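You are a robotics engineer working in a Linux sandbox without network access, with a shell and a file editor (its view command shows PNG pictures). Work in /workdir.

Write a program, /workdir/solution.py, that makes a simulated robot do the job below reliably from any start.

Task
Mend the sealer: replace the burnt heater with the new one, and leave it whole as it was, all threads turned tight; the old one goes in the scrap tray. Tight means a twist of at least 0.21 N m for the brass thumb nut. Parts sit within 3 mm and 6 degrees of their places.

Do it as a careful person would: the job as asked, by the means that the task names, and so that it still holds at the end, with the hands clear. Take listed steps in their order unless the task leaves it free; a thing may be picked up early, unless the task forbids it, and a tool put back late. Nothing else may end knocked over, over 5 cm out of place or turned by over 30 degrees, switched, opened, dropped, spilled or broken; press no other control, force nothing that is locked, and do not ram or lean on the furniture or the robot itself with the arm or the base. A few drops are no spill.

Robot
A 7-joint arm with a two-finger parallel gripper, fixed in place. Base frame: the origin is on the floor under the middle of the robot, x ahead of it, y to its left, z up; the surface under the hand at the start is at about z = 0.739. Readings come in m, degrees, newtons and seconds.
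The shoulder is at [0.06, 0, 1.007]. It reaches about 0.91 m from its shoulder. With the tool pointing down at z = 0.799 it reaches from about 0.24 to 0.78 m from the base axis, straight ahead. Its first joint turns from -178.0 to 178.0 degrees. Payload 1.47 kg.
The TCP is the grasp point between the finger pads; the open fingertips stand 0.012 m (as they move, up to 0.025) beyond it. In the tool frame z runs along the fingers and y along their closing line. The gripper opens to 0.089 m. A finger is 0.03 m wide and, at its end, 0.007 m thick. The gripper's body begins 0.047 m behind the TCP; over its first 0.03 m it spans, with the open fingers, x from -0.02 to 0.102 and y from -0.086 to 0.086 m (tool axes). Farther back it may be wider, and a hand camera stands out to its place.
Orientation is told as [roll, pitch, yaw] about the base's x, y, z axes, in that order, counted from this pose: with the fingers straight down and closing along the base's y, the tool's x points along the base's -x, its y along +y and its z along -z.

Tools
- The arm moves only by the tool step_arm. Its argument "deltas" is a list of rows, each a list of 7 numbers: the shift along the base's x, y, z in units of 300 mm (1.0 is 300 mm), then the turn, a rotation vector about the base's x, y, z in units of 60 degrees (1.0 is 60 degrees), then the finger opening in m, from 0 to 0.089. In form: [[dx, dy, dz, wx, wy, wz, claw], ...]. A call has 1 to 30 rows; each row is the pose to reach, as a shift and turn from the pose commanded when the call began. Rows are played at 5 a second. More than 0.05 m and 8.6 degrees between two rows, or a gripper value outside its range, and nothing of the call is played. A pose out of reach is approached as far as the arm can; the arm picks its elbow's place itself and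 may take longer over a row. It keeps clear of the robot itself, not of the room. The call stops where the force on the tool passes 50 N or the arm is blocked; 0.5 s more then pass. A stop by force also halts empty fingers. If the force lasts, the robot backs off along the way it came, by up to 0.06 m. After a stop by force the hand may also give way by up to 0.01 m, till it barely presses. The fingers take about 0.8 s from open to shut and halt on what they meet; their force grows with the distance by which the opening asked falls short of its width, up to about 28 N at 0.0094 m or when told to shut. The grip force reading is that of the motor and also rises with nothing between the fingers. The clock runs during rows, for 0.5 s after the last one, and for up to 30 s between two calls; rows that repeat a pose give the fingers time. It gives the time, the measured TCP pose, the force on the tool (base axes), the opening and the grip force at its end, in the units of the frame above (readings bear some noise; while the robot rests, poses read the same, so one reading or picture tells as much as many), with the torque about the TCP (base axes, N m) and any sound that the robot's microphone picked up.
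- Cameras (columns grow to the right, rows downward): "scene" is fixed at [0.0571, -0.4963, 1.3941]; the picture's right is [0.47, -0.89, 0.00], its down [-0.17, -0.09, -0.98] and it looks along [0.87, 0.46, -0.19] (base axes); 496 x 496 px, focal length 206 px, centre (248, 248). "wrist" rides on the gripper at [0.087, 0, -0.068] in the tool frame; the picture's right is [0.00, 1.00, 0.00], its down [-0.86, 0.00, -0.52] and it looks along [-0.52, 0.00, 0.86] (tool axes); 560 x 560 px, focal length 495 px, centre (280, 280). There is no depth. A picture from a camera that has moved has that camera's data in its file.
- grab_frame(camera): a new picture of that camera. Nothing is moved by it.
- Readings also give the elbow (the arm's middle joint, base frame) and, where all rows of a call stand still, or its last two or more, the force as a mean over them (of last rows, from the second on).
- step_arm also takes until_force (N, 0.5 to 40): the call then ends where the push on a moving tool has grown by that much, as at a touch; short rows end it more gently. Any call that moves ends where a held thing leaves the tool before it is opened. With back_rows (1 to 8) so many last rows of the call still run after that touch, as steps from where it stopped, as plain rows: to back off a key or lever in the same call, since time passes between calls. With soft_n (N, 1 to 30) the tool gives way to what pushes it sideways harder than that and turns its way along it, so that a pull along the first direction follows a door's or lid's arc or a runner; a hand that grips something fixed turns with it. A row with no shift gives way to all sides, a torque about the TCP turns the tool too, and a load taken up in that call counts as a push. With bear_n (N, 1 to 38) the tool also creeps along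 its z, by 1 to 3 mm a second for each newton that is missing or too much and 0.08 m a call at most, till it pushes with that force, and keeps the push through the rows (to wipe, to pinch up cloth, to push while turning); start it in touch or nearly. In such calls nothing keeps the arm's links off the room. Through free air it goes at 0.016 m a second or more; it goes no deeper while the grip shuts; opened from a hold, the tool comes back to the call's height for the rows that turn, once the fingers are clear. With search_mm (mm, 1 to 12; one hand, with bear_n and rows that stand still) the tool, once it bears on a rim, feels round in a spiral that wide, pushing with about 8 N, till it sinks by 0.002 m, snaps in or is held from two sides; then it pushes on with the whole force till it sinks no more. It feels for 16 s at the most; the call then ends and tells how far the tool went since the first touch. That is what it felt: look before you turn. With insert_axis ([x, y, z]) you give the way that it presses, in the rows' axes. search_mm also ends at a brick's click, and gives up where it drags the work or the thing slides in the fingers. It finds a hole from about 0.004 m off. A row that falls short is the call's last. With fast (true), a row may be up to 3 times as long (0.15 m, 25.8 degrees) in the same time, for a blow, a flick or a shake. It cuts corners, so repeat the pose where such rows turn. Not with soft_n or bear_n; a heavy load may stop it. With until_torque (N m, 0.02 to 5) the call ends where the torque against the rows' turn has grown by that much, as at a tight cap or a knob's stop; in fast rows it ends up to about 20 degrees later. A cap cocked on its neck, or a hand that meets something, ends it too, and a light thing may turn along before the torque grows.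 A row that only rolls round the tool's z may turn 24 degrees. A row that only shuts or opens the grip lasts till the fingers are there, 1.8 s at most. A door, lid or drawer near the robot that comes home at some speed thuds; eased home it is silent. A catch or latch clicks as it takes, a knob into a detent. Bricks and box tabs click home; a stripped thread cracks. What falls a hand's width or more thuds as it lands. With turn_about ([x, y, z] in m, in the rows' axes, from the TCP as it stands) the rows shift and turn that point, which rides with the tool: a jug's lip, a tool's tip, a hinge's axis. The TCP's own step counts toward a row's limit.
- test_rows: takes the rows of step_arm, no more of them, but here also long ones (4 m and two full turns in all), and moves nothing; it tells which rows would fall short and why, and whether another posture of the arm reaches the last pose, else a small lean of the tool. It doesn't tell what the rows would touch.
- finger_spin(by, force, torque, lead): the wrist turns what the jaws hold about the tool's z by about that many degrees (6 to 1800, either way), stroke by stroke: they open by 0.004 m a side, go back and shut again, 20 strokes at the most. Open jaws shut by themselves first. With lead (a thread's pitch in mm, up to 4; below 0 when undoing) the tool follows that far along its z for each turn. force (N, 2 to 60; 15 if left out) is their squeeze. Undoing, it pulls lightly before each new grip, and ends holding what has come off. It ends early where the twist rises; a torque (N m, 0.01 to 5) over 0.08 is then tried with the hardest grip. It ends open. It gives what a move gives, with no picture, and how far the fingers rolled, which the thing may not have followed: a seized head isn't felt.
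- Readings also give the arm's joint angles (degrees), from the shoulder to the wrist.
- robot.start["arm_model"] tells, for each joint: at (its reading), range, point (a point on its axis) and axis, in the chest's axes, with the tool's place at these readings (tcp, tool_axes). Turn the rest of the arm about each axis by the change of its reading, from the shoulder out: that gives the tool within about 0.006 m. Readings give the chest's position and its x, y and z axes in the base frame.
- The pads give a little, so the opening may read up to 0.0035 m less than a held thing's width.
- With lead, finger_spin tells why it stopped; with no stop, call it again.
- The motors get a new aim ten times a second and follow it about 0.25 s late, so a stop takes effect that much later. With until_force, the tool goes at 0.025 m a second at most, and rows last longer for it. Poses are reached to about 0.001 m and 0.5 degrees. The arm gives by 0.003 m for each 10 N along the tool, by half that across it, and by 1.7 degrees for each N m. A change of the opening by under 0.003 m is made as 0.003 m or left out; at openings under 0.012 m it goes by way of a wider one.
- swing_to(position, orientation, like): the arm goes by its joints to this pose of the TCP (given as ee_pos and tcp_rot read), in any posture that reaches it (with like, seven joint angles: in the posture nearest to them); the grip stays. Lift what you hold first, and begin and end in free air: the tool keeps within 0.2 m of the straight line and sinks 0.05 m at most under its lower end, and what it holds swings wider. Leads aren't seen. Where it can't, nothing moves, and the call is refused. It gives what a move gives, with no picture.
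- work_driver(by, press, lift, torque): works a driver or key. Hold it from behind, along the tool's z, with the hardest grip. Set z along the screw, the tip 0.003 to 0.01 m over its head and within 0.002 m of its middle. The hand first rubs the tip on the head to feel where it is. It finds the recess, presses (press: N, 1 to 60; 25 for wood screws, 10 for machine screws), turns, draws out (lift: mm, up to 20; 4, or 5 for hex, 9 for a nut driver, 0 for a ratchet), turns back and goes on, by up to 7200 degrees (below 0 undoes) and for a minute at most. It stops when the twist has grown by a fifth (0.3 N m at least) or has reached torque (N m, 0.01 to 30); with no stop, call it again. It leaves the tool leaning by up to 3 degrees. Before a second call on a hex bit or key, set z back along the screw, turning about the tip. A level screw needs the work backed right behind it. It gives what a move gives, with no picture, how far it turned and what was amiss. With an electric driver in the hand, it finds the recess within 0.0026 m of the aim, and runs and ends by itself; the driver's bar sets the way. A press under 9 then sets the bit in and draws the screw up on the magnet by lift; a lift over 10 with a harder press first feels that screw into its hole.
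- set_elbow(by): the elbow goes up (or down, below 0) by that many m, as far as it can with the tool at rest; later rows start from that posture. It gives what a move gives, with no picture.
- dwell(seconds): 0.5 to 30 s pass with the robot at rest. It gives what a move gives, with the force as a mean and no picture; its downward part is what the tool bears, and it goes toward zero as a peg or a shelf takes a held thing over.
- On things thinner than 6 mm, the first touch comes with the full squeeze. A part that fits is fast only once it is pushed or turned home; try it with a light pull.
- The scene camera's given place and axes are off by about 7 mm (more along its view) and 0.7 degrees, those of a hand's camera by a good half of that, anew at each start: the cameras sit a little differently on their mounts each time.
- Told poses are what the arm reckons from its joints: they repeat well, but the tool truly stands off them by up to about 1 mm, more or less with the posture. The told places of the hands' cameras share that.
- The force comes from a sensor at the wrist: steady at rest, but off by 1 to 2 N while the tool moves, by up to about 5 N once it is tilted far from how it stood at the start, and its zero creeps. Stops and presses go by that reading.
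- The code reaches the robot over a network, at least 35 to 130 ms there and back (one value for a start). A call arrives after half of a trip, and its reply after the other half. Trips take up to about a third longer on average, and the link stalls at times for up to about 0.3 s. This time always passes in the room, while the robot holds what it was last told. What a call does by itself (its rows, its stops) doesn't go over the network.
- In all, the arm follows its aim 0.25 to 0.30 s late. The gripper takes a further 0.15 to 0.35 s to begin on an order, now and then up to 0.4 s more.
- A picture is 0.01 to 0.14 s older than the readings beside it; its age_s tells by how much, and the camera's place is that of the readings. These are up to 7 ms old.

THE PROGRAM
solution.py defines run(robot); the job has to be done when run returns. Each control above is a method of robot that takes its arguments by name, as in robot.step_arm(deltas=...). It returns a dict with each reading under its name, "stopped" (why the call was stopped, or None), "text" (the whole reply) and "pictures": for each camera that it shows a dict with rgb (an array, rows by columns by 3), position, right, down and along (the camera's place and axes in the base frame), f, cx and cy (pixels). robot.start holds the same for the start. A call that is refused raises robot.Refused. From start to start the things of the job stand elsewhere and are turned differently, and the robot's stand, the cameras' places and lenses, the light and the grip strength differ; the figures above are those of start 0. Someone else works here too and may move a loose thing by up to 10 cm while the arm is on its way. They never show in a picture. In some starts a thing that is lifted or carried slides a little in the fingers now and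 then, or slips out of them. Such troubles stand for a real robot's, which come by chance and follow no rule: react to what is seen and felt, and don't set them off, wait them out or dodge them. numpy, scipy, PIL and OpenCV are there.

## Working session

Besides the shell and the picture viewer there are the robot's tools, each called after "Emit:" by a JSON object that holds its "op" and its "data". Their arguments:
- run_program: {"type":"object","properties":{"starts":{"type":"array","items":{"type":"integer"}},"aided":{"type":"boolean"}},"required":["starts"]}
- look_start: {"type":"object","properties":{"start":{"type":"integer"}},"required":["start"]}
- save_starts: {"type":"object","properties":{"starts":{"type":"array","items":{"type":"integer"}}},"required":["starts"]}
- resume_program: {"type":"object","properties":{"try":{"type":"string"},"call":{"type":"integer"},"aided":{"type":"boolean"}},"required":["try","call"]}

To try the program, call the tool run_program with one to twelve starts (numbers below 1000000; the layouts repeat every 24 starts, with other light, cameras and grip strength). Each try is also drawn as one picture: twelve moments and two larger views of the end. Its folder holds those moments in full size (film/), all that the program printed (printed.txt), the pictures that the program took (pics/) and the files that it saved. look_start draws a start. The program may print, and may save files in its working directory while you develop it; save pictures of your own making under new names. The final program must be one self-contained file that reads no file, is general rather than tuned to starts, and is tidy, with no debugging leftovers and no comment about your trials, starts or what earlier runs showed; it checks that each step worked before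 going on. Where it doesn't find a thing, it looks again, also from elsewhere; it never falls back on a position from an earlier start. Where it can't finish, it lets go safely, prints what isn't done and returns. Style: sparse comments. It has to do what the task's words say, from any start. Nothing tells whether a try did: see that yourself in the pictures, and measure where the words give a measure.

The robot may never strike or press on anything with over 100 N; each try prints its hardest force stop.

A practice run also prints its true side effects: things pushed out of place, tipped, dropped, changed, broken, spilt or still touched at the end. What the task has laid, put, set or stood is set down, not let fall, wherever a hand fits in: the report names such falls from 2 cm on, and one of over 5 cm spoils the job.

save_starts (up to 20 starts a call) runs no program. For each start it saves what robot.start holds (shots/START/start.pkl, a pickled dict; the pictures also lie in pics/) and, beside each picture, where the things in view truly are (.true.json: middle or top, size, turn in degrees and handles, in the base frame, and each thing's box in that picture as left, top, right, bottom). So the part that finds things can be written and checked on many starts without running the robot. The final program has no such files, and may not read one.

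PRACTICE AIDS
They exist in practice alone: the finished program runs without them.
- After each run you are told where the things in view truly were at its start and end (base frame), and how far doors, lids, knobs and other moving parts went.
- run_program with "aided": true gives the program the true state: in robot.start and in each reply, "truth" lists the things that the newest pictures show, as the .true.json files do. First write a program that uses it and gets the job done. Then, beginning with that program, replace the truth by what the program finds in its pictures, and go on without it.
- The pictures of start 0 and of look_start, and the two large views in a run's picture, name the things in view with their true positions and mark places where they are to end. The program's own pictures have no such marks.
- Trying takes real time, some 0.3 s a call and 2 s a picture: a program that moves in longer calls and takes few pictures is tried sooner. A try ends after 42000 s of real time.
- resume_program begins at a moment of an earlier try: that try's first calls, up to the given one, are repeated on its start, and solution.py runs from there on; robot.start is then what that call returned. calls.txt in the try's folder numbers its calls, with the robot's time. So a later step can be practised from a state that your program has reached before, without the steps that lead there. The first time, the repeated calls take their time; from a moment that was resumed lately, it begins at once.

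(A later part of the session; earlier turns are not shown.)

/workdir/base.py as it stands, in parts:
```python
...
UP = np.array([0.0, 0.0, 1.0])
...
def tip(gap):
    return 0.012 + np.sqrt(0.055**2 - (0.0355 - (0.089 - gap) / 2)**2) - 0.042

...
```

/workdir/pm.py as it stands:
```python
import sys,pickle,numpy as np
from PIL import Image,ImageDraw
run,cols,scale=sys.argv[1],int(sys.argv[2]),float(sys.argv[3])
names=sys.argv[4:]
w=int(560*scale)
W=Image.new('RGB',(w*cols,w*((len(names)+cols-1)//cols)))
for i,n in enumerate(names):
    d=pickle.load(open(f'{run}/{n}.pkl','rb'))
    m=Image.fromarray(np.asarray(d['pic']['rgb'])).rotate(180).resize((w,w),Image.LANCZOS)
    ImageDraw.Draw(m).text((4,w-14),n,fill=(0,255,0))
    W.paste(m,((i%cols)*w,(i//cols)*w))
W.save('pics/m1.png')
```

Emit:
{"op": "run_program", "data": {"starts": [0,1,2,3,4,5,6,7,8,9,10,11], "aided": true}}

```text
start 0: the program ran to its end; ended at 41 s after 35 calls; force stops 0; side effects: none; picture: runs/007_start0/film.png
truly, at the start (base frame, m): insulating washer middle [0.682, -0.063, 0.784], turned -77.0 degrees; insulating washer middle [0.698, -0.13, 0.784], turned -77.0 degrees; heater middle [0.714, 0.131, 0.75], turned -47.0 degrees; heater middle [0.698, -0.13, 0.8], turned -77.0 degrees; knurled fin wheel middle [0.682, -0.063, 0.824], turned -77.0 degrees; knurled fin wheel middle [0.698, -0.13, 0.824], turned -77.0 degrees; bronze wheel collar middle [0.682, -0.063, 0.844], turned -77.0 degrees; bearing bridge middle [0.69, -0.096, 0.856], turned -77.0 degrees; brass thumb nut middle [0.667, 0.001, 0.868], turned -77.0 degrees; brass thumb nut middle [0.713, -0.194, 0.868], turned -77.0 degrees; burnt heater middle [0.682, -0.063, 0.8], turned -77.0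 degrees; scrap tray top [0.793, 0.298, 0.743], turned -77.0 degrees
truly, at the end (base frame, m): insulating washer middle [0.682, -0.063, 0.784], turned -77.0 degrees; insulating washer middle [0.698, -0.13, 0.784], turned -77.0 degrees; heater middle [0.714, 0.131, 0.75], turned -47.0 degrees; heater middle [0.698, -0.13, 0.8], turned -77.0 degrees; knurled fin wheel middle [0.682, -0.063, 0.824], turned -77.0 degrees; knurled fin wheel middle [0.698, -0.13, 0.824], turned -77.0 degrees; bronze wheel collar middle [0.682, -0.063, 0.844], turned -77.0 degrees; bronze wheel collar middle [0.698, -0.13, 0.844], turned -77.0 degrees; bearing bridge middle [0.69, -0.096, 0.856], turned -77.0 degrees; brass thumb nut middle [0.667, 0.001, 0.868], turned -77.0 degrees; brass thumb nut middle [0.713, -0.194, 0.868], turned -77.0 degrees; burnt heater middle [0.682, -0.063, 0.8], turned -77.0 degrees; scrap tray top [0.793, 0.298, 0.743], turned -77.0 degrees; leaflet middle [0.972, -0.121, 0.871], turned -92.0 degrees; scrap tray middle [0.793, 0.298, 0.754], turned -77.0 degrees
[-76.6, 4.7, -4.0, 76.4, 1.0, 63.0, -0.6]
[24.1, -10.7, -49.2, 133.4, 38.8, 26.8, 19.1]
[30.5, 35.4, -41.1, 84.8, 24.1, 68.9, 62.8]
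[-9.0, 48.9, -14.8, 54.0, 11.3, 78.3, -124.2]
touch     t39.7 p[0.6905,-0.096,0.8851] r[0.1,0.3,-77.2] F[-0.3,0.0,0.8] T[0.01,0.01,0.01] g0.0 22.8 q7 -117.5 stopped in row 12: the force on the tool changed by as much as was asked; the commanded pose now lies on the row's line, as far along as the tool got
touch z - table 0.1461

start 1: the program ran to its end; ended at 46 s after 35 calls; force stops 0; side effects: none; picture: runs/007_start1/film.png
truly, at the start (base frame, m): insulating washer middle [0.654, -0.172, 0.794], turned -86.0 degrees; insulating washer middle [0.658, -0.241, 0.794], turned -86.0 degrees; heater middle [0.537, -0.164, 0.76], turned -85.0 degrees; heater middle [0.658, -0.241, 0.81], turned -86.0 degrees; knurled fin wheel middle [0.654, -0.172, 0.835], turned -86.0 degrees; knurled fin wheel middle [0.658, -0.241, 0.835], turned -86.0 degrees; bearing bridge middle [0.656, -0.207, 0.866], turned -86.0 degrees; brass thumb nut middle [0.65, -0.107, 0.879], turned -86.0 degrees; brass thumb nut middle [0.662, -0.307, 0.879], turned -86.0 degrees; burnt heater middle [0.654, -0.172, 0.81], turned -86.0 degrees; scrap tray top [0.824, 0.164, 0.753], turned -86.0 degrees
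truly, at the end (base frame, m): insulating washer middle [0.654, -0.172, 0.794], turned -86.0 degrees; insulating washer middle [0.658, -0.241, 0.794], turned -86.0 degrees; heater middle [0.537, -0.164, 0.76], turned -85.0 degrees; heater middle [0.658, -0.241, 0.81], turned -86.0 degrees; knurled fin wheel middle [0.654, -0.172, 0.835], turned -86.0 degrees; knurled fin wheel middle [0.658, -0.241, 0.835], turned -86.0 degrees; bronze wheel collar middle [0.654, -0.172, 0.854], turned -86.0 degrees; bronze wheel collar middle [0.658, -0.241, 0.854], turned -86.0 degrees; bearing bridge middle [0.656, -0.207, 0.866], turned -86.0 degrees; brass thumb nut middle [0.65, -0.107, 0.879], turned -86.0 degrees; brass thumb nut middle [0.662, -0.307, 0.879], turned -86.0 degrees; burnt heater middle [0.654, -0.172, 0.81], turned -86.0 degrees; scrap tray top [0.824, 0.164, 0.753], turned -86.0 degrees; leaflet middle [0.972, -0.298, 0.882], turned -98.0 degrees; scrap tray middle [0.824, 0.164, 0.764], turned -86.0 degrees
[-78.9, 5.0, -1.2, 75.9, 0.4, 63.1, -0.3]
[9.4, -11.4, -46.4, 132.4, 37.4, 30.0, 18.7]
[19.5, 32.0, -39.1, 87.1, 21.0, 68.4, 63.0]
[-20.2, 47.3, -13.2, 54.8, 9.8, 78.7, -125.1]
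touch     t43.9 p[0.6564,-0.2071,0.8965] r[-0.2,0.2,-86.0] F[-0.3,-0.3,0.5] T[0.05,-0.03,0.0] g0.0 20.1 q7 -118.3 stopped in row 10: the force on the tool changed by as much as was asked; the commanded pose now lies on the row's line, as far along as the tool got
touch z - table 0.14749999999999996

start 2: the program ran to its end; ended at 41 s after 35 calls; force stops 0; side effects: none; picture: runs/007_start2/film.png
truly, at the start (base frame, m): insulating washer middle [0.592, 0.368, 0.785], turned -41.0 degrees; insulating washer middle [0.644, 0.323, 0.785], turned -41.0 degrees; heater middle [0.297, 0.494, 0.751], turned -172.0 degrees; heater middle [0.644, 0.323, 0.801], turned -41.0 degrees; knurled fin wheel middle [0.592, 0.368, 0.825], turned -41.0 degrees; knurled fin wheel middle [0.644, 0.323, 0.825], turned -41.0 degrees; bronze wheel collar middle [0.592, 0.368, 0.845], turned -41.0 degrees; bronze wheel collar middle [0.644, 0.323, 0.845], turned -41.0 degrees; bearing bridge middle [0.618, 0.346, 0.857], turned -41.0 degrees; brass thumb nut middle [0.542, 0.411, 0.869], turned -41.0 degrees; brass thumb nut middle [0.694, 0.281, 0.869], turned -41.0 degrees; burnt heater middle [0.592, 0.368, 0.801], turned -41.0 degrees; scrap tray top [0.469, 0.725, 0.744], turned -41.0 degrees
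truly, at the end (base frame, m): insulating washer middle [0.644, 0.323, 0.785], turned -41.0 degrees; heater middle [0.297, 0.494, 0.751], turned -172.0 degrees; knurled fin wheel middle [0.592, 0.368, 0.825], turned -41.0 degrees; knurled fin wheel middle [0.644, 0.323, 0.825], turned -41.0 degrees; bronze wheel collar middle [0.592, 0.368, 0.845], turned -41.0 degrees; bronze wheel collar middle [0.644, 0.323, 0.845], turned -41.0 degrees; bearing bridge middle [0.618, 0.346, 0.857], turned -41.0 degrees; brass thumb nut middle [0.542, 0.411, 0.869], turned -41.0 degrees; scrap tray top [0.469, 0.725, 0.744], turned -41.0 degrees; leaflet middle [0.722, 0.544, 0.873], turned -38.0 degrees; scrap tray middle [0.469, 0.725, 0.755], turned -41.0 degrees
[-75.7, 5.1, -4.8, 75.6, 0.9, 63.6, -0.7]
[49.5, -7.8, -31.8, 133.6, 42.7, 23.9, 22.5]
[59.1, 37.3, -27.0, 76.2, 16.9, 70.2, 72.1]
[23.9, 53.7, -0.1, 44.5, 0.1, 81.8, -115.0]
touch     t39.6 p[0.6186,0.3455,0.8861] r[-0.3,0.1,-41.3] F[-0.5,-0.4,0.6] T[0.04,-0.03,0.0] g0.0 18.0 q7 -107.1 stopped in row 12: the force on the tool changed by as much as was asked; the commanded pose now lies on the row's line, as far along as the tool got
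touch z - table 0.1461

start 3: the program ran to its end; ended at 46 s after 35 calls; force stops 0; side effects: none; picture: runs/007_start3/film.png
truly, at the start (base frame, m): heater middle [0.607, 0.042, 0.756], turned 150.0 degrees; heater middle [0.672, -0.194, 0.806], turned -89.0 degrees; knurled fin wheel middle [0.671, -0.126, 0.831], turned -89.0 degrees; knurled fin wheel middle [0.672, -0.195, 0.831], turned -89.0 degrees; bearing bridge middle [0.671, -0.16, 0.862], turned -89.0 degrees; brass thumb nut middle [0.672, -0.26, 0.875], turned -89.0 degrees; scrap tray top [0.858, 0.202, 0.749], turned -89.0 degrees
truly, at the end (base frame, m): insulating washer middle [0.672, -0.195, 0.79], turned -89.0 degrees; heater middle [0.607, 0.042, 0.756], turned 150.0 degrees; heater middle [0.672, -0.194, 0.806], turned -89.0 degrees; knurled fin wheel middle [0.671, -0.126, 0.831], turned -89.0 degrees; knurled fin wheel middle [0.672, -0.195, 0.831], turned -89.0 degrees; bronze wheel collar middle [0.671, -0.126, 0.85], turned -89.0 degrees; bronze wheel collar middle [0.672, -0.195, 0.85], turned -89.0 degrees; bearing bridge middle [0.671, -0.16, 0.862], turned -89.0 degrees; brass thumb nut middle [0.672, -0.26, 0.875], turned -89.0 degrees; scrap tray top [0.858, 0.202, 0.749], turned -89.0 degrees; leaflet middle [0.991, -0.155, 0.878], turned -88.0 degrees; scrap tray middle [0.858, 0.202, 0.76], turned -89.0 degrees
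[-76.1, 4.9, -4.2, 76.0, 0.6, 63.1, -0.1]
[5.8, -15.4, -34.5, 139.8, 32.4, 21.0, 31.7]
[11.9, 31.4, -23.5, 83.7, 13.3, 67.4, 75.4]
[-22.7, 43.0, -0.4, 61.9, 0.1, 74.9, -114.1]
touch     t44.1 p[0.6709,-0.1599,0.8915] r[-0.4,-0.1,-88.9] F[-0.5,-0.1,0.6] T[0.04,-0.01,0.0] g0.0 22.6 q7 -105.1 stopped in row 12: the force on the tool changed by as much as was asked; the commanded pose now lies on the row's line, as far along as the tool got
touch z - table 0.14649999999999996

start 4: the program ran to its end; ended at 42 s after 35 calls; force stops 0; side effects: none; picture: runs/007_start4/film.png
truly, at the start (base frame, m): insulating washer middle [0.646, -0.144, 0.777], turned -86.0 degrees; insulating washer middle [0.651, -0.213, 0.777], turned -86.0 degrees; heater middle [0.515, 0.101, 0.743], turned 56.0 degrees; heater middle [0.651, -0.213, 0.793], turned -86.0 degrees; knurled fin wheel middle [0.646, -0.144, 0.817], turned -86.0 degrees; knurled fin wheel middle [0.651, -0.213, 0.817], turned -86.0 degrees; bronze wheel collar middle [0.651, -0.213, 0.837], turned -86.0 degrees; bearing bridge middle [0.648, -0.179, 0.849], turned -86.0 degrees; brass thumb nut middle [0.641, -0.079, 0.861], turned -86.0 degrees; brass thumb nut middle [0.656, -0.278, 0.861], turned -86.0 degrees; burnt heater middle [0.646, -0.144, 0.793], turned -86.0 degrees; scrap tray top [0.81, 0.195, 0.736], turned -86.0 degrees
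truly, at the end (base frame, m): insulating washer middle [0.651, -0.213, 0.777], turned -86.0 degrees; heater middle [0.515, 0.101, 0.743], turned 56.0 degrees; knurled fin wheel middle [0.646, -0.144, 0.817], turned -86.0 degrees; knurled fin wheel middle [0.651, -0.213, 0.817], turned -86.0 degrees; bronze wheel collar middle [0.646, -0.144, 0.837], turned -86.0 degrees; bronze wheel collar middle [0.651, -0.213, 0.837], turned -86.0 degrees; bearing bridge middle [0.648, -0.179, 0.849], turned -86.0 degrees; brass thumb nut middle [0.641, -0.079, 0.861], turned -86.0 degrees; scrap tray top [0.81, 0.195, 0.736], turned -86.0 degrees; leaflet middle [0.968, -0.194, 0.865], turned -74.0 degrees; scrap tray middle [0.81, 0.195, 0.747], turned -86.0 degrees
[56.8, 4.9, 3.5, 75.9, -0.5, 63.3, 0.2]
[14.4, -16.7, -48.0, 139.3, 32.4, 23.3, 23.3]
[22.5, 29.9, -37.8, 92.4, 19.9, 64.5, 65.9]
[-16.6, 41.8, -13.7, 67.1, 9.6, 72.3, -123.8]
touch     t40.0 p[0.6484,-0.1785,0.8788] r[-0.2,-0.1,-85.9] F[-0.3,0.0,0.5] T[0.04,0.02,0.01] g0.0 22.8 q7 -116.1 stopped in row 12: the force on the tool changed by as much as was asked; the commanded pose now lies on the row's line, as far along as the tool got
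touch z - table 0.14680000000000004

start 5: the program ran to its end; ended at 46 s after 35 calls; force stops 0; side effects: none; picture: runs/007_start5/film.png
truly, at the start (base frame, m): insulating washer middle [0.669, 0.274, 0.78], turned -45.0 degrees; insulating washer middle [0.718, 0.225, 0.78], turned -45.0 degrees; heater middle [0.563, 0.244, 0.746], turned -91.0 degrees; heater middle [0.718, 0.225, 0.796], turned -45.0 degrees; knurled fin wheel middle [0.669, 0.274, 0.821], turned -45.0 degrees; knurled fin wheel middle [0.718, 0.225, 0.821], turned -45.0 degrees; bronze wheel collar middle [0.669, 0.274, 0.84], turned -45.0 degrees; bronze wheel collar middle [0.718, 0.225, 0.84], turned -45.0 degrees; bearing bridge middle [0.694, 0.249, 0.852], turned -45.0 degrees; brass thumb nut middle [0.622, 0.32, 0.865], turned -45.0 degrees; brass thumb nut middle [0.765, 0.179, 0.865], turned -45.0 degrees; burnt heater middle [0.669, 0.274, 0.796], turned -45.0 degrees; scrap tray top [0.497, 0.409, 0.739], turned -170.0 degrees
truly, at the end (base frame, m): insulating washer middle [0.718, 0.225, 0.78], turned -45.0 degrees; heater middle [0.563, 0.244, 0.746], turned -91.0 degrees; heater middle [0.718, 0.225, 0.796], turned -45.0 degrees; knurled fin wheel middle [0.669, 0.274, 0.821], turned -45.0 degrees; knurled fin wheel middle [0.718, 0.225, 0.821], turned -45.0 degrees; bronze wheel collar middle [0.669, 0.274, 0.84], turned -45.0 degrees; bronze wheel collar middle [0.718, 0.225, 0.84], turned -45.0 degrees; bearing bridge middle [0.694, 0.249, 0.852], turned -45.0 degrees; brass thumb nut middle [0.622, 0.32, 0.865], turned -45.0 degrees; brass thumb nut middle [0.765, 0.179, 0.865], turned -45.0 degrees; scrap tray top [0.497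, 0.409, 0.739], turned -170.0 degrees; leaflet middle [0.854, 0.363, 0.868], turned -39.0 degrees; scrap tray middle [0.497, 0.409, 0.75], turned -170.0 degrees
[-79.0, 4.8, -1.1, 76.3, 0.1, 62.7, -0.1]
[-10.2, 2.8, 14.0, 122.1, 48.9, 33.4, 11.7]
[21.1, 39.2, 12.9, 71.1, -8.5, 70.7, 78.8]
[11.3, 68.0, 31.6, 21.6, -29.3, 93.1, -112.5]
touch     t44.5 p[0.694,0.2488,0.8816] r[-0.1,0.0,-44.7] F[-0.7,-0.3,0.3] T[0.01,-0.07,0.0] g0.0 22.4 q7 -102.5 stopped in row 12: the force on the tool changed by as much as was asked; the commanded pose now lies on the row's line, as far along as the tool got
touch z - table 0.14660000000000006

start 6: the program ran to its end; ended at 44 s after 35 calls; force stops 0; side effects: none; picture: runs/007_start6/film.png
truly, at the start (base frame, m): insulating washer middle [0.65, -0.224, 0.777], turned -91.0 degrees; insulating washer middle [0.649, -0.293, 0.777], turned -91.0 degrees; heater middle [0.712, -0.06, 0.743], turned -22.0 degrees; heater middle [0.649, -0.293, 0.793], turned -91.0 degrees; knurled fin wheel middle [0.65, -0.224, 0.818], turned -91.0 degrees; knurled fin wheel middle [0.649, -0.293, 0.818], turned -91.0 degrees; bronze wheel collar middle [0.65, -0.224, 0.837], turned -91.0 degrees; bronze wheel collar middle [0.649, -0.293, 0.837], turned -91.0 degrees; bearing bridge middle [0.649, -0.258, 0.849], turned -91.0 degrees; brass thumb nut middle [0.651, -0.158, 0.862], turned -91.0 degrees; brass thumb nut middle [0.648, -0.358, 0.862], turned -91.0 degrees; burnt heater middle [0.65, -0.224, 0.793], turned -91.0 degrees; scrap tray top [0.844, 0.099, 0.736], turned -91.0 degrees
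truly, at the end (base frame, m): insulating washer middle [0.649, -0.293, 0.777], turned -91.0 degrees; knurled fin wheel middle [0.65, -0.224, 0.818], turned -91.0 degrees; knurled fin wheel middle [0.649, -0.293, 0.818], turned -91.0 degrees; bronze wheel collar middle [0.65, -0.224, 0.837], turned -91.0 degrees; bronze wheel collar middle [0.649, -0.293, 0.837], turned -91.0 degrees; bearing bridge middle [0.649, -0.258, 0.849], turned -91.0 degrees; brass thumb nut middle [0.651, -0.158, 0.862], turned -91.0 degrees; brass thumb nut middle [0.648, -0.358, 0.862], turned -91.0 degrees; leaflet middle [0.918, -0.331, 0.865], turned -105.0 degrees
[56.6, 4.9, 3.9, 75.8, -0.7, 63.5, 0.3]
[7.4, -6.7, -48.2, 131.3, 44.7, 28.9, 13.6]
[16.0, 37.3, -42.4, 83.8, 25.6, 69.1, 61.1]
[-25.0, 51.5, -13.5, 50.5, 10.7, 78.9, -124.8]
touch     t42.6 p[0.6494,-0.2582,0.8787] r[0.0,0.3,-91.2] F[-0.1,0.3,0.5] T[-0.02,0.02,-0.01] g0.0 21.7 q7 -118.4 stopped in row 12: the force on the tool changed by as much as was asked; the commanded pose now lies on the row's line, as far along as the tool got
touch z - table 0.14670000000000005

start 7: the program ran to its end; ended at 41 s after 35 calls; force stops 0; side effects: none; picture: runs/007_start7/film.png
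truly, at the start (base frame, m): insulating washer middle [0.629, -0.311, 0.779], turned -99.0 degrees; insulating washer middle [0.618, -0.379, 0.779], turned -99.0 degrees; heater middle [0.666, -0.046, 0.745], turned -3.0 degrees; heater middle [0.618, -0.379, 0.795], turned -99.0 degrees; knurled fin wheel middle [0.629, -0.311, 0.82], turned -99.0 degrees; knurled fin wheel middle [0.618, -0.379, 0.82], turned -99.0 degrees; bronze wheel collar middle [0.629, -0.311, 0.839], turned -99.0 degrees; bronze wheel collar middle [0.618, -0.379, 0.839], turned -99.0 degrees; bearing bridge middle [0.623, -0.345, 0.851], turned -99.0 degrees; brass thumb nut middle [0.639, -0.247, 0.864], turned -99.0 degrees; brass thumb nut middle [0.608, -0.444, 0.864], turned -99.0 degrees; burnt heater middle [0.629, -0.311, 0.795], turned -99.0 degrees; scrap tray top [0.866, -0.019, 0.738], turned -99.0 degrees
truly, at the end (base frame, m): insulating washer middle [0.618, -0.379, 0.779], turned -99.0 degrees; knurled fin wheel middle [0.629, -0.311, 0.82], turned -99.0 degrees; knurled fin wheel middle [0.618, -0.379, 0.82], turned -99.0 degrees; bronze wheel collar middle [0.629, -0.311, 0.839], turned -99.0 degrees; bronze wheel collar middle [0.618, -0.379, 0.839], turned -99.0 degrees; bearing bridge middle [0.623, -0.345, 0.851], turned -99.0 degrees; brass thumb nut middle [0.639, -0.247, 0.864], turned -99.0 degrees; brass thumb nut middle [0.608, -0.444, 0.864], turned -99.0 degrees; leaflet middle [0.854, -0.322, 0.867], turned -91.0 degrees
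[55.7, 4.9, 4.7, 75.9, -0.8, 63.3, 0.4]
[4.0, -2.7, -52.6, 127.6, 48.0, 30.7, 12.8]
[8.4, 43.0, -47.4, 77.2, 31.6, 73.3, 58.8]
[-35.0, 63.1, -15.6, 29.2, 14.2, 88.7, -123.5]
touch     t40.1 p[0.6229,-0.3453,0.8807] r[0.0,-0.2,-99.2] F[-0.3,0.2,0.5] T[0.0,-0.02,0.0] g0.0 21.6 q7 -119.5 stopped in row 11: the force on the tool changed by as much as was asked; the commanded pose now lies on the row's line, as far along as the tool got
touch z - table 0.14670000000000005

start 8: the program ran to its end; ended at 42 s after 35 calls; force stops 0; side effects: none; picture: runs/007_start8/film.png
truly, at the start (base frame, m): insulating washer middle [0.264, -0.597, 0.783], turned -143.0 degrees; heater middle [0.238, -0.472, 0.749], turned 96.0 degrees; knurled fin wheel middle [0.264, -0.597, 0.824], turned -143.0 degrees; knurled fin wheel middle [0.209, -0.639, 0.824], turned -143.0 degrees; bronze wheel collar middle [0.264, -0.597, 0.843], turned -143.0 degrees; bearing bridge middle [0.236, -0.618, 0.855], turned -143.0 degrees; brass thumb nut middle [0.316, -0.557, 0.868], turned -143.0 degrees; brass thumb nut middle [0.157, -0.679, 0.868], turned -143.0 degrees; burnt heater middle [0.264, -0.597, 0.799], turned -143.0 degrees; scrap tray top [0.638, -0.551, 0.742], turned -143.0 degrees
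truly, at the end (base frame, m): insulating washer middle [0.209, -0.639, 0.783], turned -143.0 degrees; heater middle [0.238, -0.472, 0.749], turned 96.0 degrees; knurled fin wheel middle [0.264, -0.597, 0.824], turned -143.0 degrees; knurled fin wheel middle [0.209, -0.639, 0.824], turned -143.0 degrees; bronze wheel collar middle [0.264, -0.597, 0.843], turned -143.0 degrees; bronze wheel collar middle [0.209, -0.639, 0.843], turned -143.0 degrees; bearing bridge middle [0.236, -0.618, 0.855], turned -143.0 degrees; brass thumb nut middle [0.316, -0.557, 0.868], turned -143.0 degrees; scrap tray top [0.638, -0.551, 0.742], turned -143.0 degrees; leaflet middle [0.419, -0.825, 0.871], turned -145.0 degrees; scrap tray middle [0.638, -0.551, 0.753], turned -143.0 degrees
[58.4, 4.9, 1.7, 75.9, -0.2, 63.2, 0.2]
[-54.1, -7.9, -36.5, 132.6, 44.2, 28.0, 16.4]
[-42.5, 33.8, -30.8, 83.3, 17.9, 67.9, 67.1]
[-78.8, 50.1, -6.6, 51.3, 5.2, 78.9, -121.0]
touch     t41.3 p[0.2356,-0.6185,0.8835] r[-0.3,-0.1,-143.1] F[-0.4,0.6,0.4] T[-0.02,-0.03,0.01] g0.0 19.4 q7 -113.1 stopped in row 14: the force on the tool changed by as much as was asked; the commanded pose now lies on the row's line, as far along as the tool got
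touch z - table 0.14549999999999996

start 9: the program ran to its end; ended at 43 s after 35 calls; force stops 0; side effects: none; picture: runs/007_start9/film.png
truly, at the start (base frame, m): heater middle [0.543, -0.339, 0.757], turned -94.0 degrees; knurled fin wheel middle [0.452, -0.517, 0.831], turned -125.0 degrees; knurled fin wheel middle [0.412, -0.573, 0.831], turned -125.0 degrees; bearing bridge middle [0.432, -0.545, 0.863], turned -125.0 degrees; brass thumb nut middle [0.49, -0.464, 0.875], turned -125.0 degrees; brass thumb nut middle [0.374, -0.627, 0.875], turned -125.0 degrees; scrap tray top [0.795, -0.361, 0.75], turned -125.0 degrees
truly, at the end (base frame, m): insulating washer middle [0.412, -0.573, 0.791], turned -125.0 degrees; heater middle [0.543, -0.339, 0.757], turned -94.0 degrees; knurled fin wheel middle [0.452, -0.517, 0.831], turned -125.0 degrees; knurled fin wheel middle [0.412, -0.573, 0.831], turned -125.0 degrees; bronze wheel collar middle [0.452, -0.517, 0.851], turned -125.0 degrees; bronze wheel collar middle [0.412, -0.573, 0.851], turned -125.0 degrees; bearing bridge middle [0.432, -0.545, 0.863], turned -125.0 degrees; brass thumb nut middle [0.374, -0.627, 0.875], turned -125.0 degrees; scrap tray top [0.795, -0.361, 0.75], turned -125.0 degrees; leaflet middle [0.692, -0.719, 0.878], turned -146.0 degrees; scrap tray middle [0.795, -0.361, 0.761], turned -125.0 degrees
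[57.6, 4.6, 2.7, 76.5, -0.6, 62.6, 0.2]
[-29.9, -5.5, -41.8, 129.1, 43.9, 28.9, 18.1]
[-47.8, 34.6, 1.0, 75.5, -0.7, 70.2, 78.2]
[-69.5, 62.2, 22.6, 30.0, -19.8, 89.8, -113.4]
touch     t42.2 p[0.4322,-0.5453,0.893] r[-0.3,0.2,-125.0] F[-0.2,-0.1,1.1] T[0.06,0.01,0.01] g0.0 22.5 q7 -100.7 stopped in row 10: the force on the tool changed by as much as was asked; the commanded pose now lies on the row's line, as far along as the tool got
touch z - table 0.14700000000000002

start 10: the program ran to its end; ended at 43 s after 35 calls; force stops 0; side effects: none; picture: runs/007_start10/film.png
truly, at the start (base frame, m): insulating washer middle [0.703, 0.194, 0.793], turned -58.0 degrees; insulating washer middle [0.74, 0.135, 0.793], turned -58.0 degrees; heater middle [0.595, 0.365, 0.759], turned 62.0 degrees; heater middle [0.74, 0.136, 0.809], turned -58.0 degrees; knurled fin wheel middle [0.703, 0.194, 0.834], turned -58.0 degrees; knurled fin wheel middle [0.74, 0.135, 0.834], turned -58.0 degrees; bronze wheel collar middle [0.703, 0.194, 0.853], turned -58.0 degrees; bearing bridge middle [0.722, 0.165, 0.865], turned -58.0 degrees; brass thumb nut middle [0.668, 0.249, 0.878], turned -58.0 degrees; brass thumb nut middle [0.775, 0.08, 0.878], turned -58.0 degrees; burnt heater middle [0.703, 0.194, 0.809], turned -58.0 degrees; scrap tray top [0.689, 0.57, 0.752], turned -58.0 degrees
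truly, at the end (base frame, m): insulating washer middle [0.74, 0.135, 0.793], turned -58.0 degrees; heater middle [0.595, 0.365, 0.759], turned 62.0 degrees; knurled fin wheel middle [0.703, 0.194, 0.834], turned -58.0 degrees; knurled fin wheel middle [0.74, 0.135, 0.834], turned -58.0 degrees; bronze wheel collar middle [0.703, 0.194, 0.853], turned -58.0 degrees; bronze wheel collar middle [0.74, 0.135, 0.853], turned -58.0 degrees; bearing bridge middle [0.722, 0.165, 0.865], turned -58.0 degrees; brass thumb nut middle [0.668, 0.249, 0.878], turned -58.0 degrees; scrap tray top [0.689, 0.57, 0.752], turned -58.0 degrees; leaflet middle [0.945, 0.359, 0.881], turned -60.0 degrees; scrap tray middle [0.689, 0.57, 0.763], turned -58.0 degrees
[55.6, 5.0, 4.5, 75.9, -0.5, 63.2, 0.0]
[42.0, -2.6, -42.1, 126.9, 44.5, 26.7, 21.9]
[33.6, 42.2, -19.0, 64.7, 13.1, 75.1, 73.9]
[8.9, 68.0, 2.9, 17.3, -2.6, 94.8, -112.1]
touch     t42.1 p[0.7224,0.1648,0.895] r[0.2,0.0,-58.2] F[-0.2,0.0,1.1] T[-0.02,0.05,0.0] g0.0 20.9 q7 -106.7 stopped in row 11: the force on the tool changed by as much as was asked; the commanded pose now lies on the row's line, as far along as the tool got
touch z - table 0.14700000000000002

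start 11: the program ran to its end; ended at 43 s after 35 calls; force stops 0; side effects: none; picture: runs/007_start11/film.png
truly, at the start (base frame, m): heater middle [0.537, 0.222, 0.746], turned 35.0 degrees; knurled fin wheel middle [0.551, 0.387, 0.821], turned -42.0 degrees; knurled fin wheel middle [0.602, 0.341, 0.821], turned -42.0 degrees; bearing bridge middle [0.577, 0.364, 0.852], turned -42.0 degrees; brass thumb nut middle [0.503, 0.431, 0.865], turned -42.0 degrees; brass thumb nut middle [0.651, 0.297, 0.865], turned -42.0 degrees; scrap tray top [0.36, 0.497, 0.739], turned -100.0 degrees
truly, at the end (base frame, m): insulating washer middle [0.602, 0.341, 0.78], turned -42.0 degrees; heater middle [0.537, 0.222, 0.746], turned 35.0 degrees; knurled fin wheel middle [0.551, 0.387, 0.821], turned -42.0 degrees; knurled fin wheel middle [0.602, 0.341, 0.821], turned -42.0 degrees; bronze wheel collar middle [0.551, 0.387, 0.84], turned -42.0 degrees; bronze wheel collar middle [0.602, 0.341, 0.84], turned -42.0 degrees; bearing bridge middle [0.577, 0.364, 0.852], turned -42.0 degrees; brass thumb nut middle [0.503, 0.431, 0.865], turned -42.0 degrees; brass thumb nut middle [0.651, 0.297, 0.865], turned -42.0 degrees; scrap tray top [0.36, 0.497, 0.739], turned -100.0 degrees; scrap tray middle [0.36, 0.497, 0.75], turned -100.0 degrees; leaflet middle [0.794, 0.581, 0.868], turned -62.0 degrees
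[56.4, 4.9, 3.8, 76.0, -0.5, 63.2, 0.4]
[40.2, -13.7, -17.1, 141.7, 41.1, 18.9, 28.7]
[48.1, 31.4, -5.3, 82.7, 3.2, 66.0, 84.3]
[16.6, 43.6, 16.8, 64.1, -11.8, 74.0, -105.9]
touch     t42.1 p[0.5766,0.3641,0.882] r[0.1,0.3,-42.0] F[-0.3,-0.3,0.6] T[-0.01,0.0,-0.01] g0.0 22.5 q7 -96.1 stopped in row 12: the force on the tool changed by as much as was asked; the commanded pose now lies on the row's line, as far along as the tool got
touch z - table 0.14700000000000002
```

```bash
cd /workdir; cp solution.py survey_aided.py
python3 pm.py runs/007_start5 4 0.7 sv-24 sv4 sv32 sv60 front cA cC cE
```

```text
(no output)
```

View /workdir/pics/m1.png

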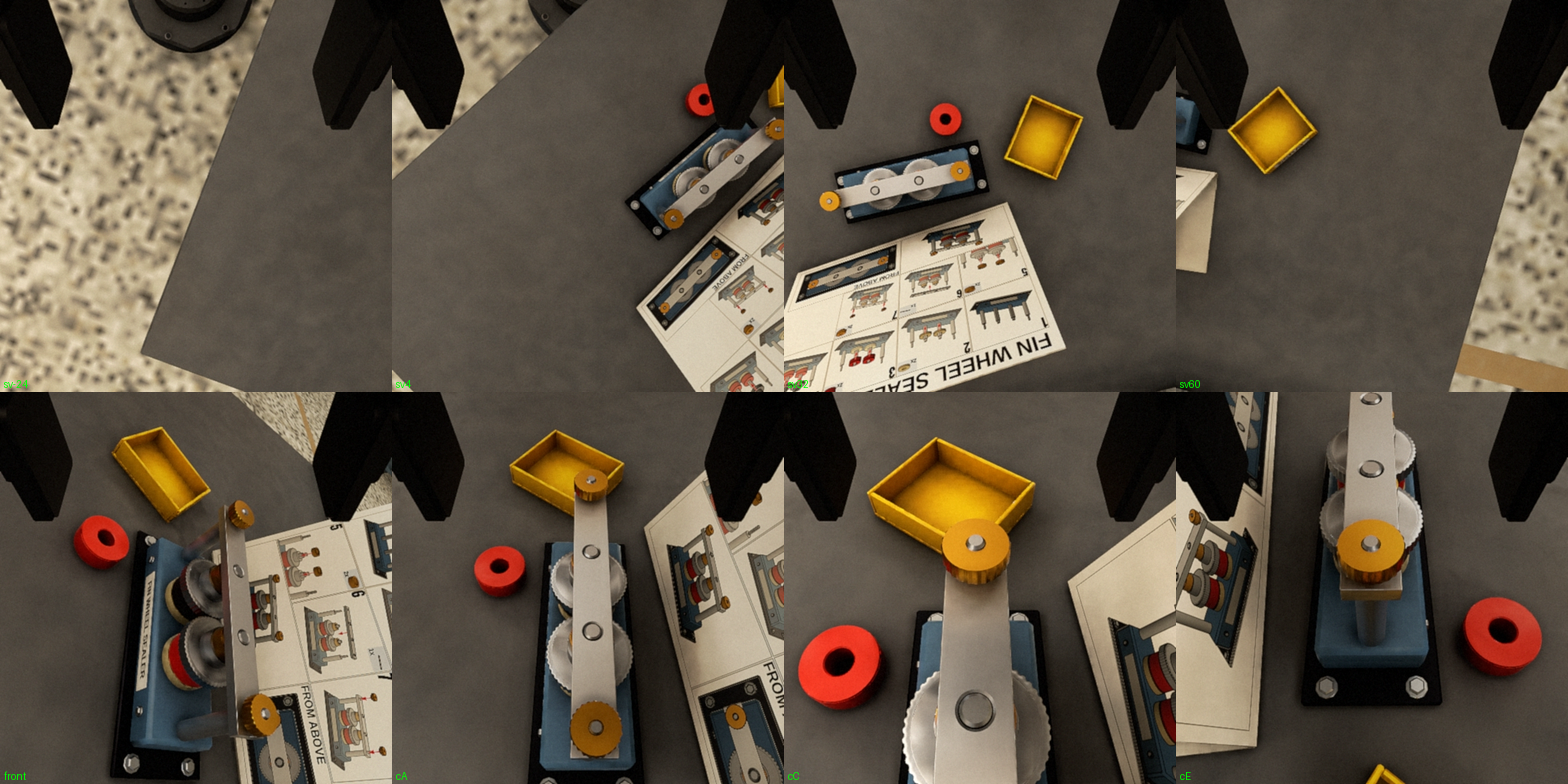

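```bash
cd /workdir; cat > v0.py <<'E'
import pickle,numpy as np,cv2
def load(run,n): return pickle.load(open(f'{run}/{n}.pkl','rb'))
def sealer_truth(d):
    T=d['truth']
    N=[np.array(t['centre']) for t in T if t['name']=='brass thumb nut']
    b=[t for t in T if t['name']=='bearing bridge'][0]
    P=[np.array(t['centre']) for t in T if t['name'] in('knurled fin wheel','bearing bridge')]+(N if len(N)==2 else [])
    c=np.mean(P,0); c[2]=b['centre'][2]-0.117
    return c,b['yaw']+90
def rect(pic,c,half,res):
    g=np.arange(-half,half,res); X,Y=np.meshgrid(g,-g)
    P=np.stack([X,Y,0*X],-1)+c-pic['position']
    z=P@pic['along']
    return cv2.remap(np.asarray(pic['rgb']),(pic['cx']-.5+pic['f']*(P@pic['right'])/z).astype('f4'),(pic['cy']-.5+pic['f']*(P@pic['down'])/z).astype('f4'),cv2.INTER_CUBIC)
if __name__=='__main__':
    for s in (5,10,7,9):
        d=load(f'runs/007_start{s}','cF'); c,y=sealer_truth(load(f'runs/007_start{s}','cA'))
        u=np.array([-np.sin(np.radians(y)),np.cos(np.radians(y)),0])
        print(s,np.round(d['pos']-(c-0.1*u+[0,0,.18]),4),np.round(d['rot'][:,2],3))
    rows=[]
    for s in (0,3,7):
        c,y=sealer_truth(load(f'runs/007_start{s}','cA')); u=np.array([-np.sin(np.radians(y)),np.cos(np.radians(y)),0])
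        r=[]
        for n,o,h in(('cC',.1,.137),('cE',.1,.137),('cA',.1,.137),('cC',.0345,.122),('cE',.0345,.122)):
            r.append(rect(load(f'runs/007_start{s}',n)['pic'],c+o*u+[0,0,h],0.025,0.0002))
        rows.append(np.hstack(r))
    cv2.imwrite('pics/m1.png',np.vstack(rows)[...,::-1])
E
python3 v0.py
```

```text
5 [-0.0286  0.0273  0.0009] [ 0.005 -0.002 -1.   ]
10 [-0.0217  0.0344 -0.0005] [ 0.  0. -1.]
7 [-0.0005 -0.0001  0.0002] [ 0.003  0.005 -1.   ]
9 [-0.      0.0001 -0.0002] [ 0.001  0.001 -1.   ]
```

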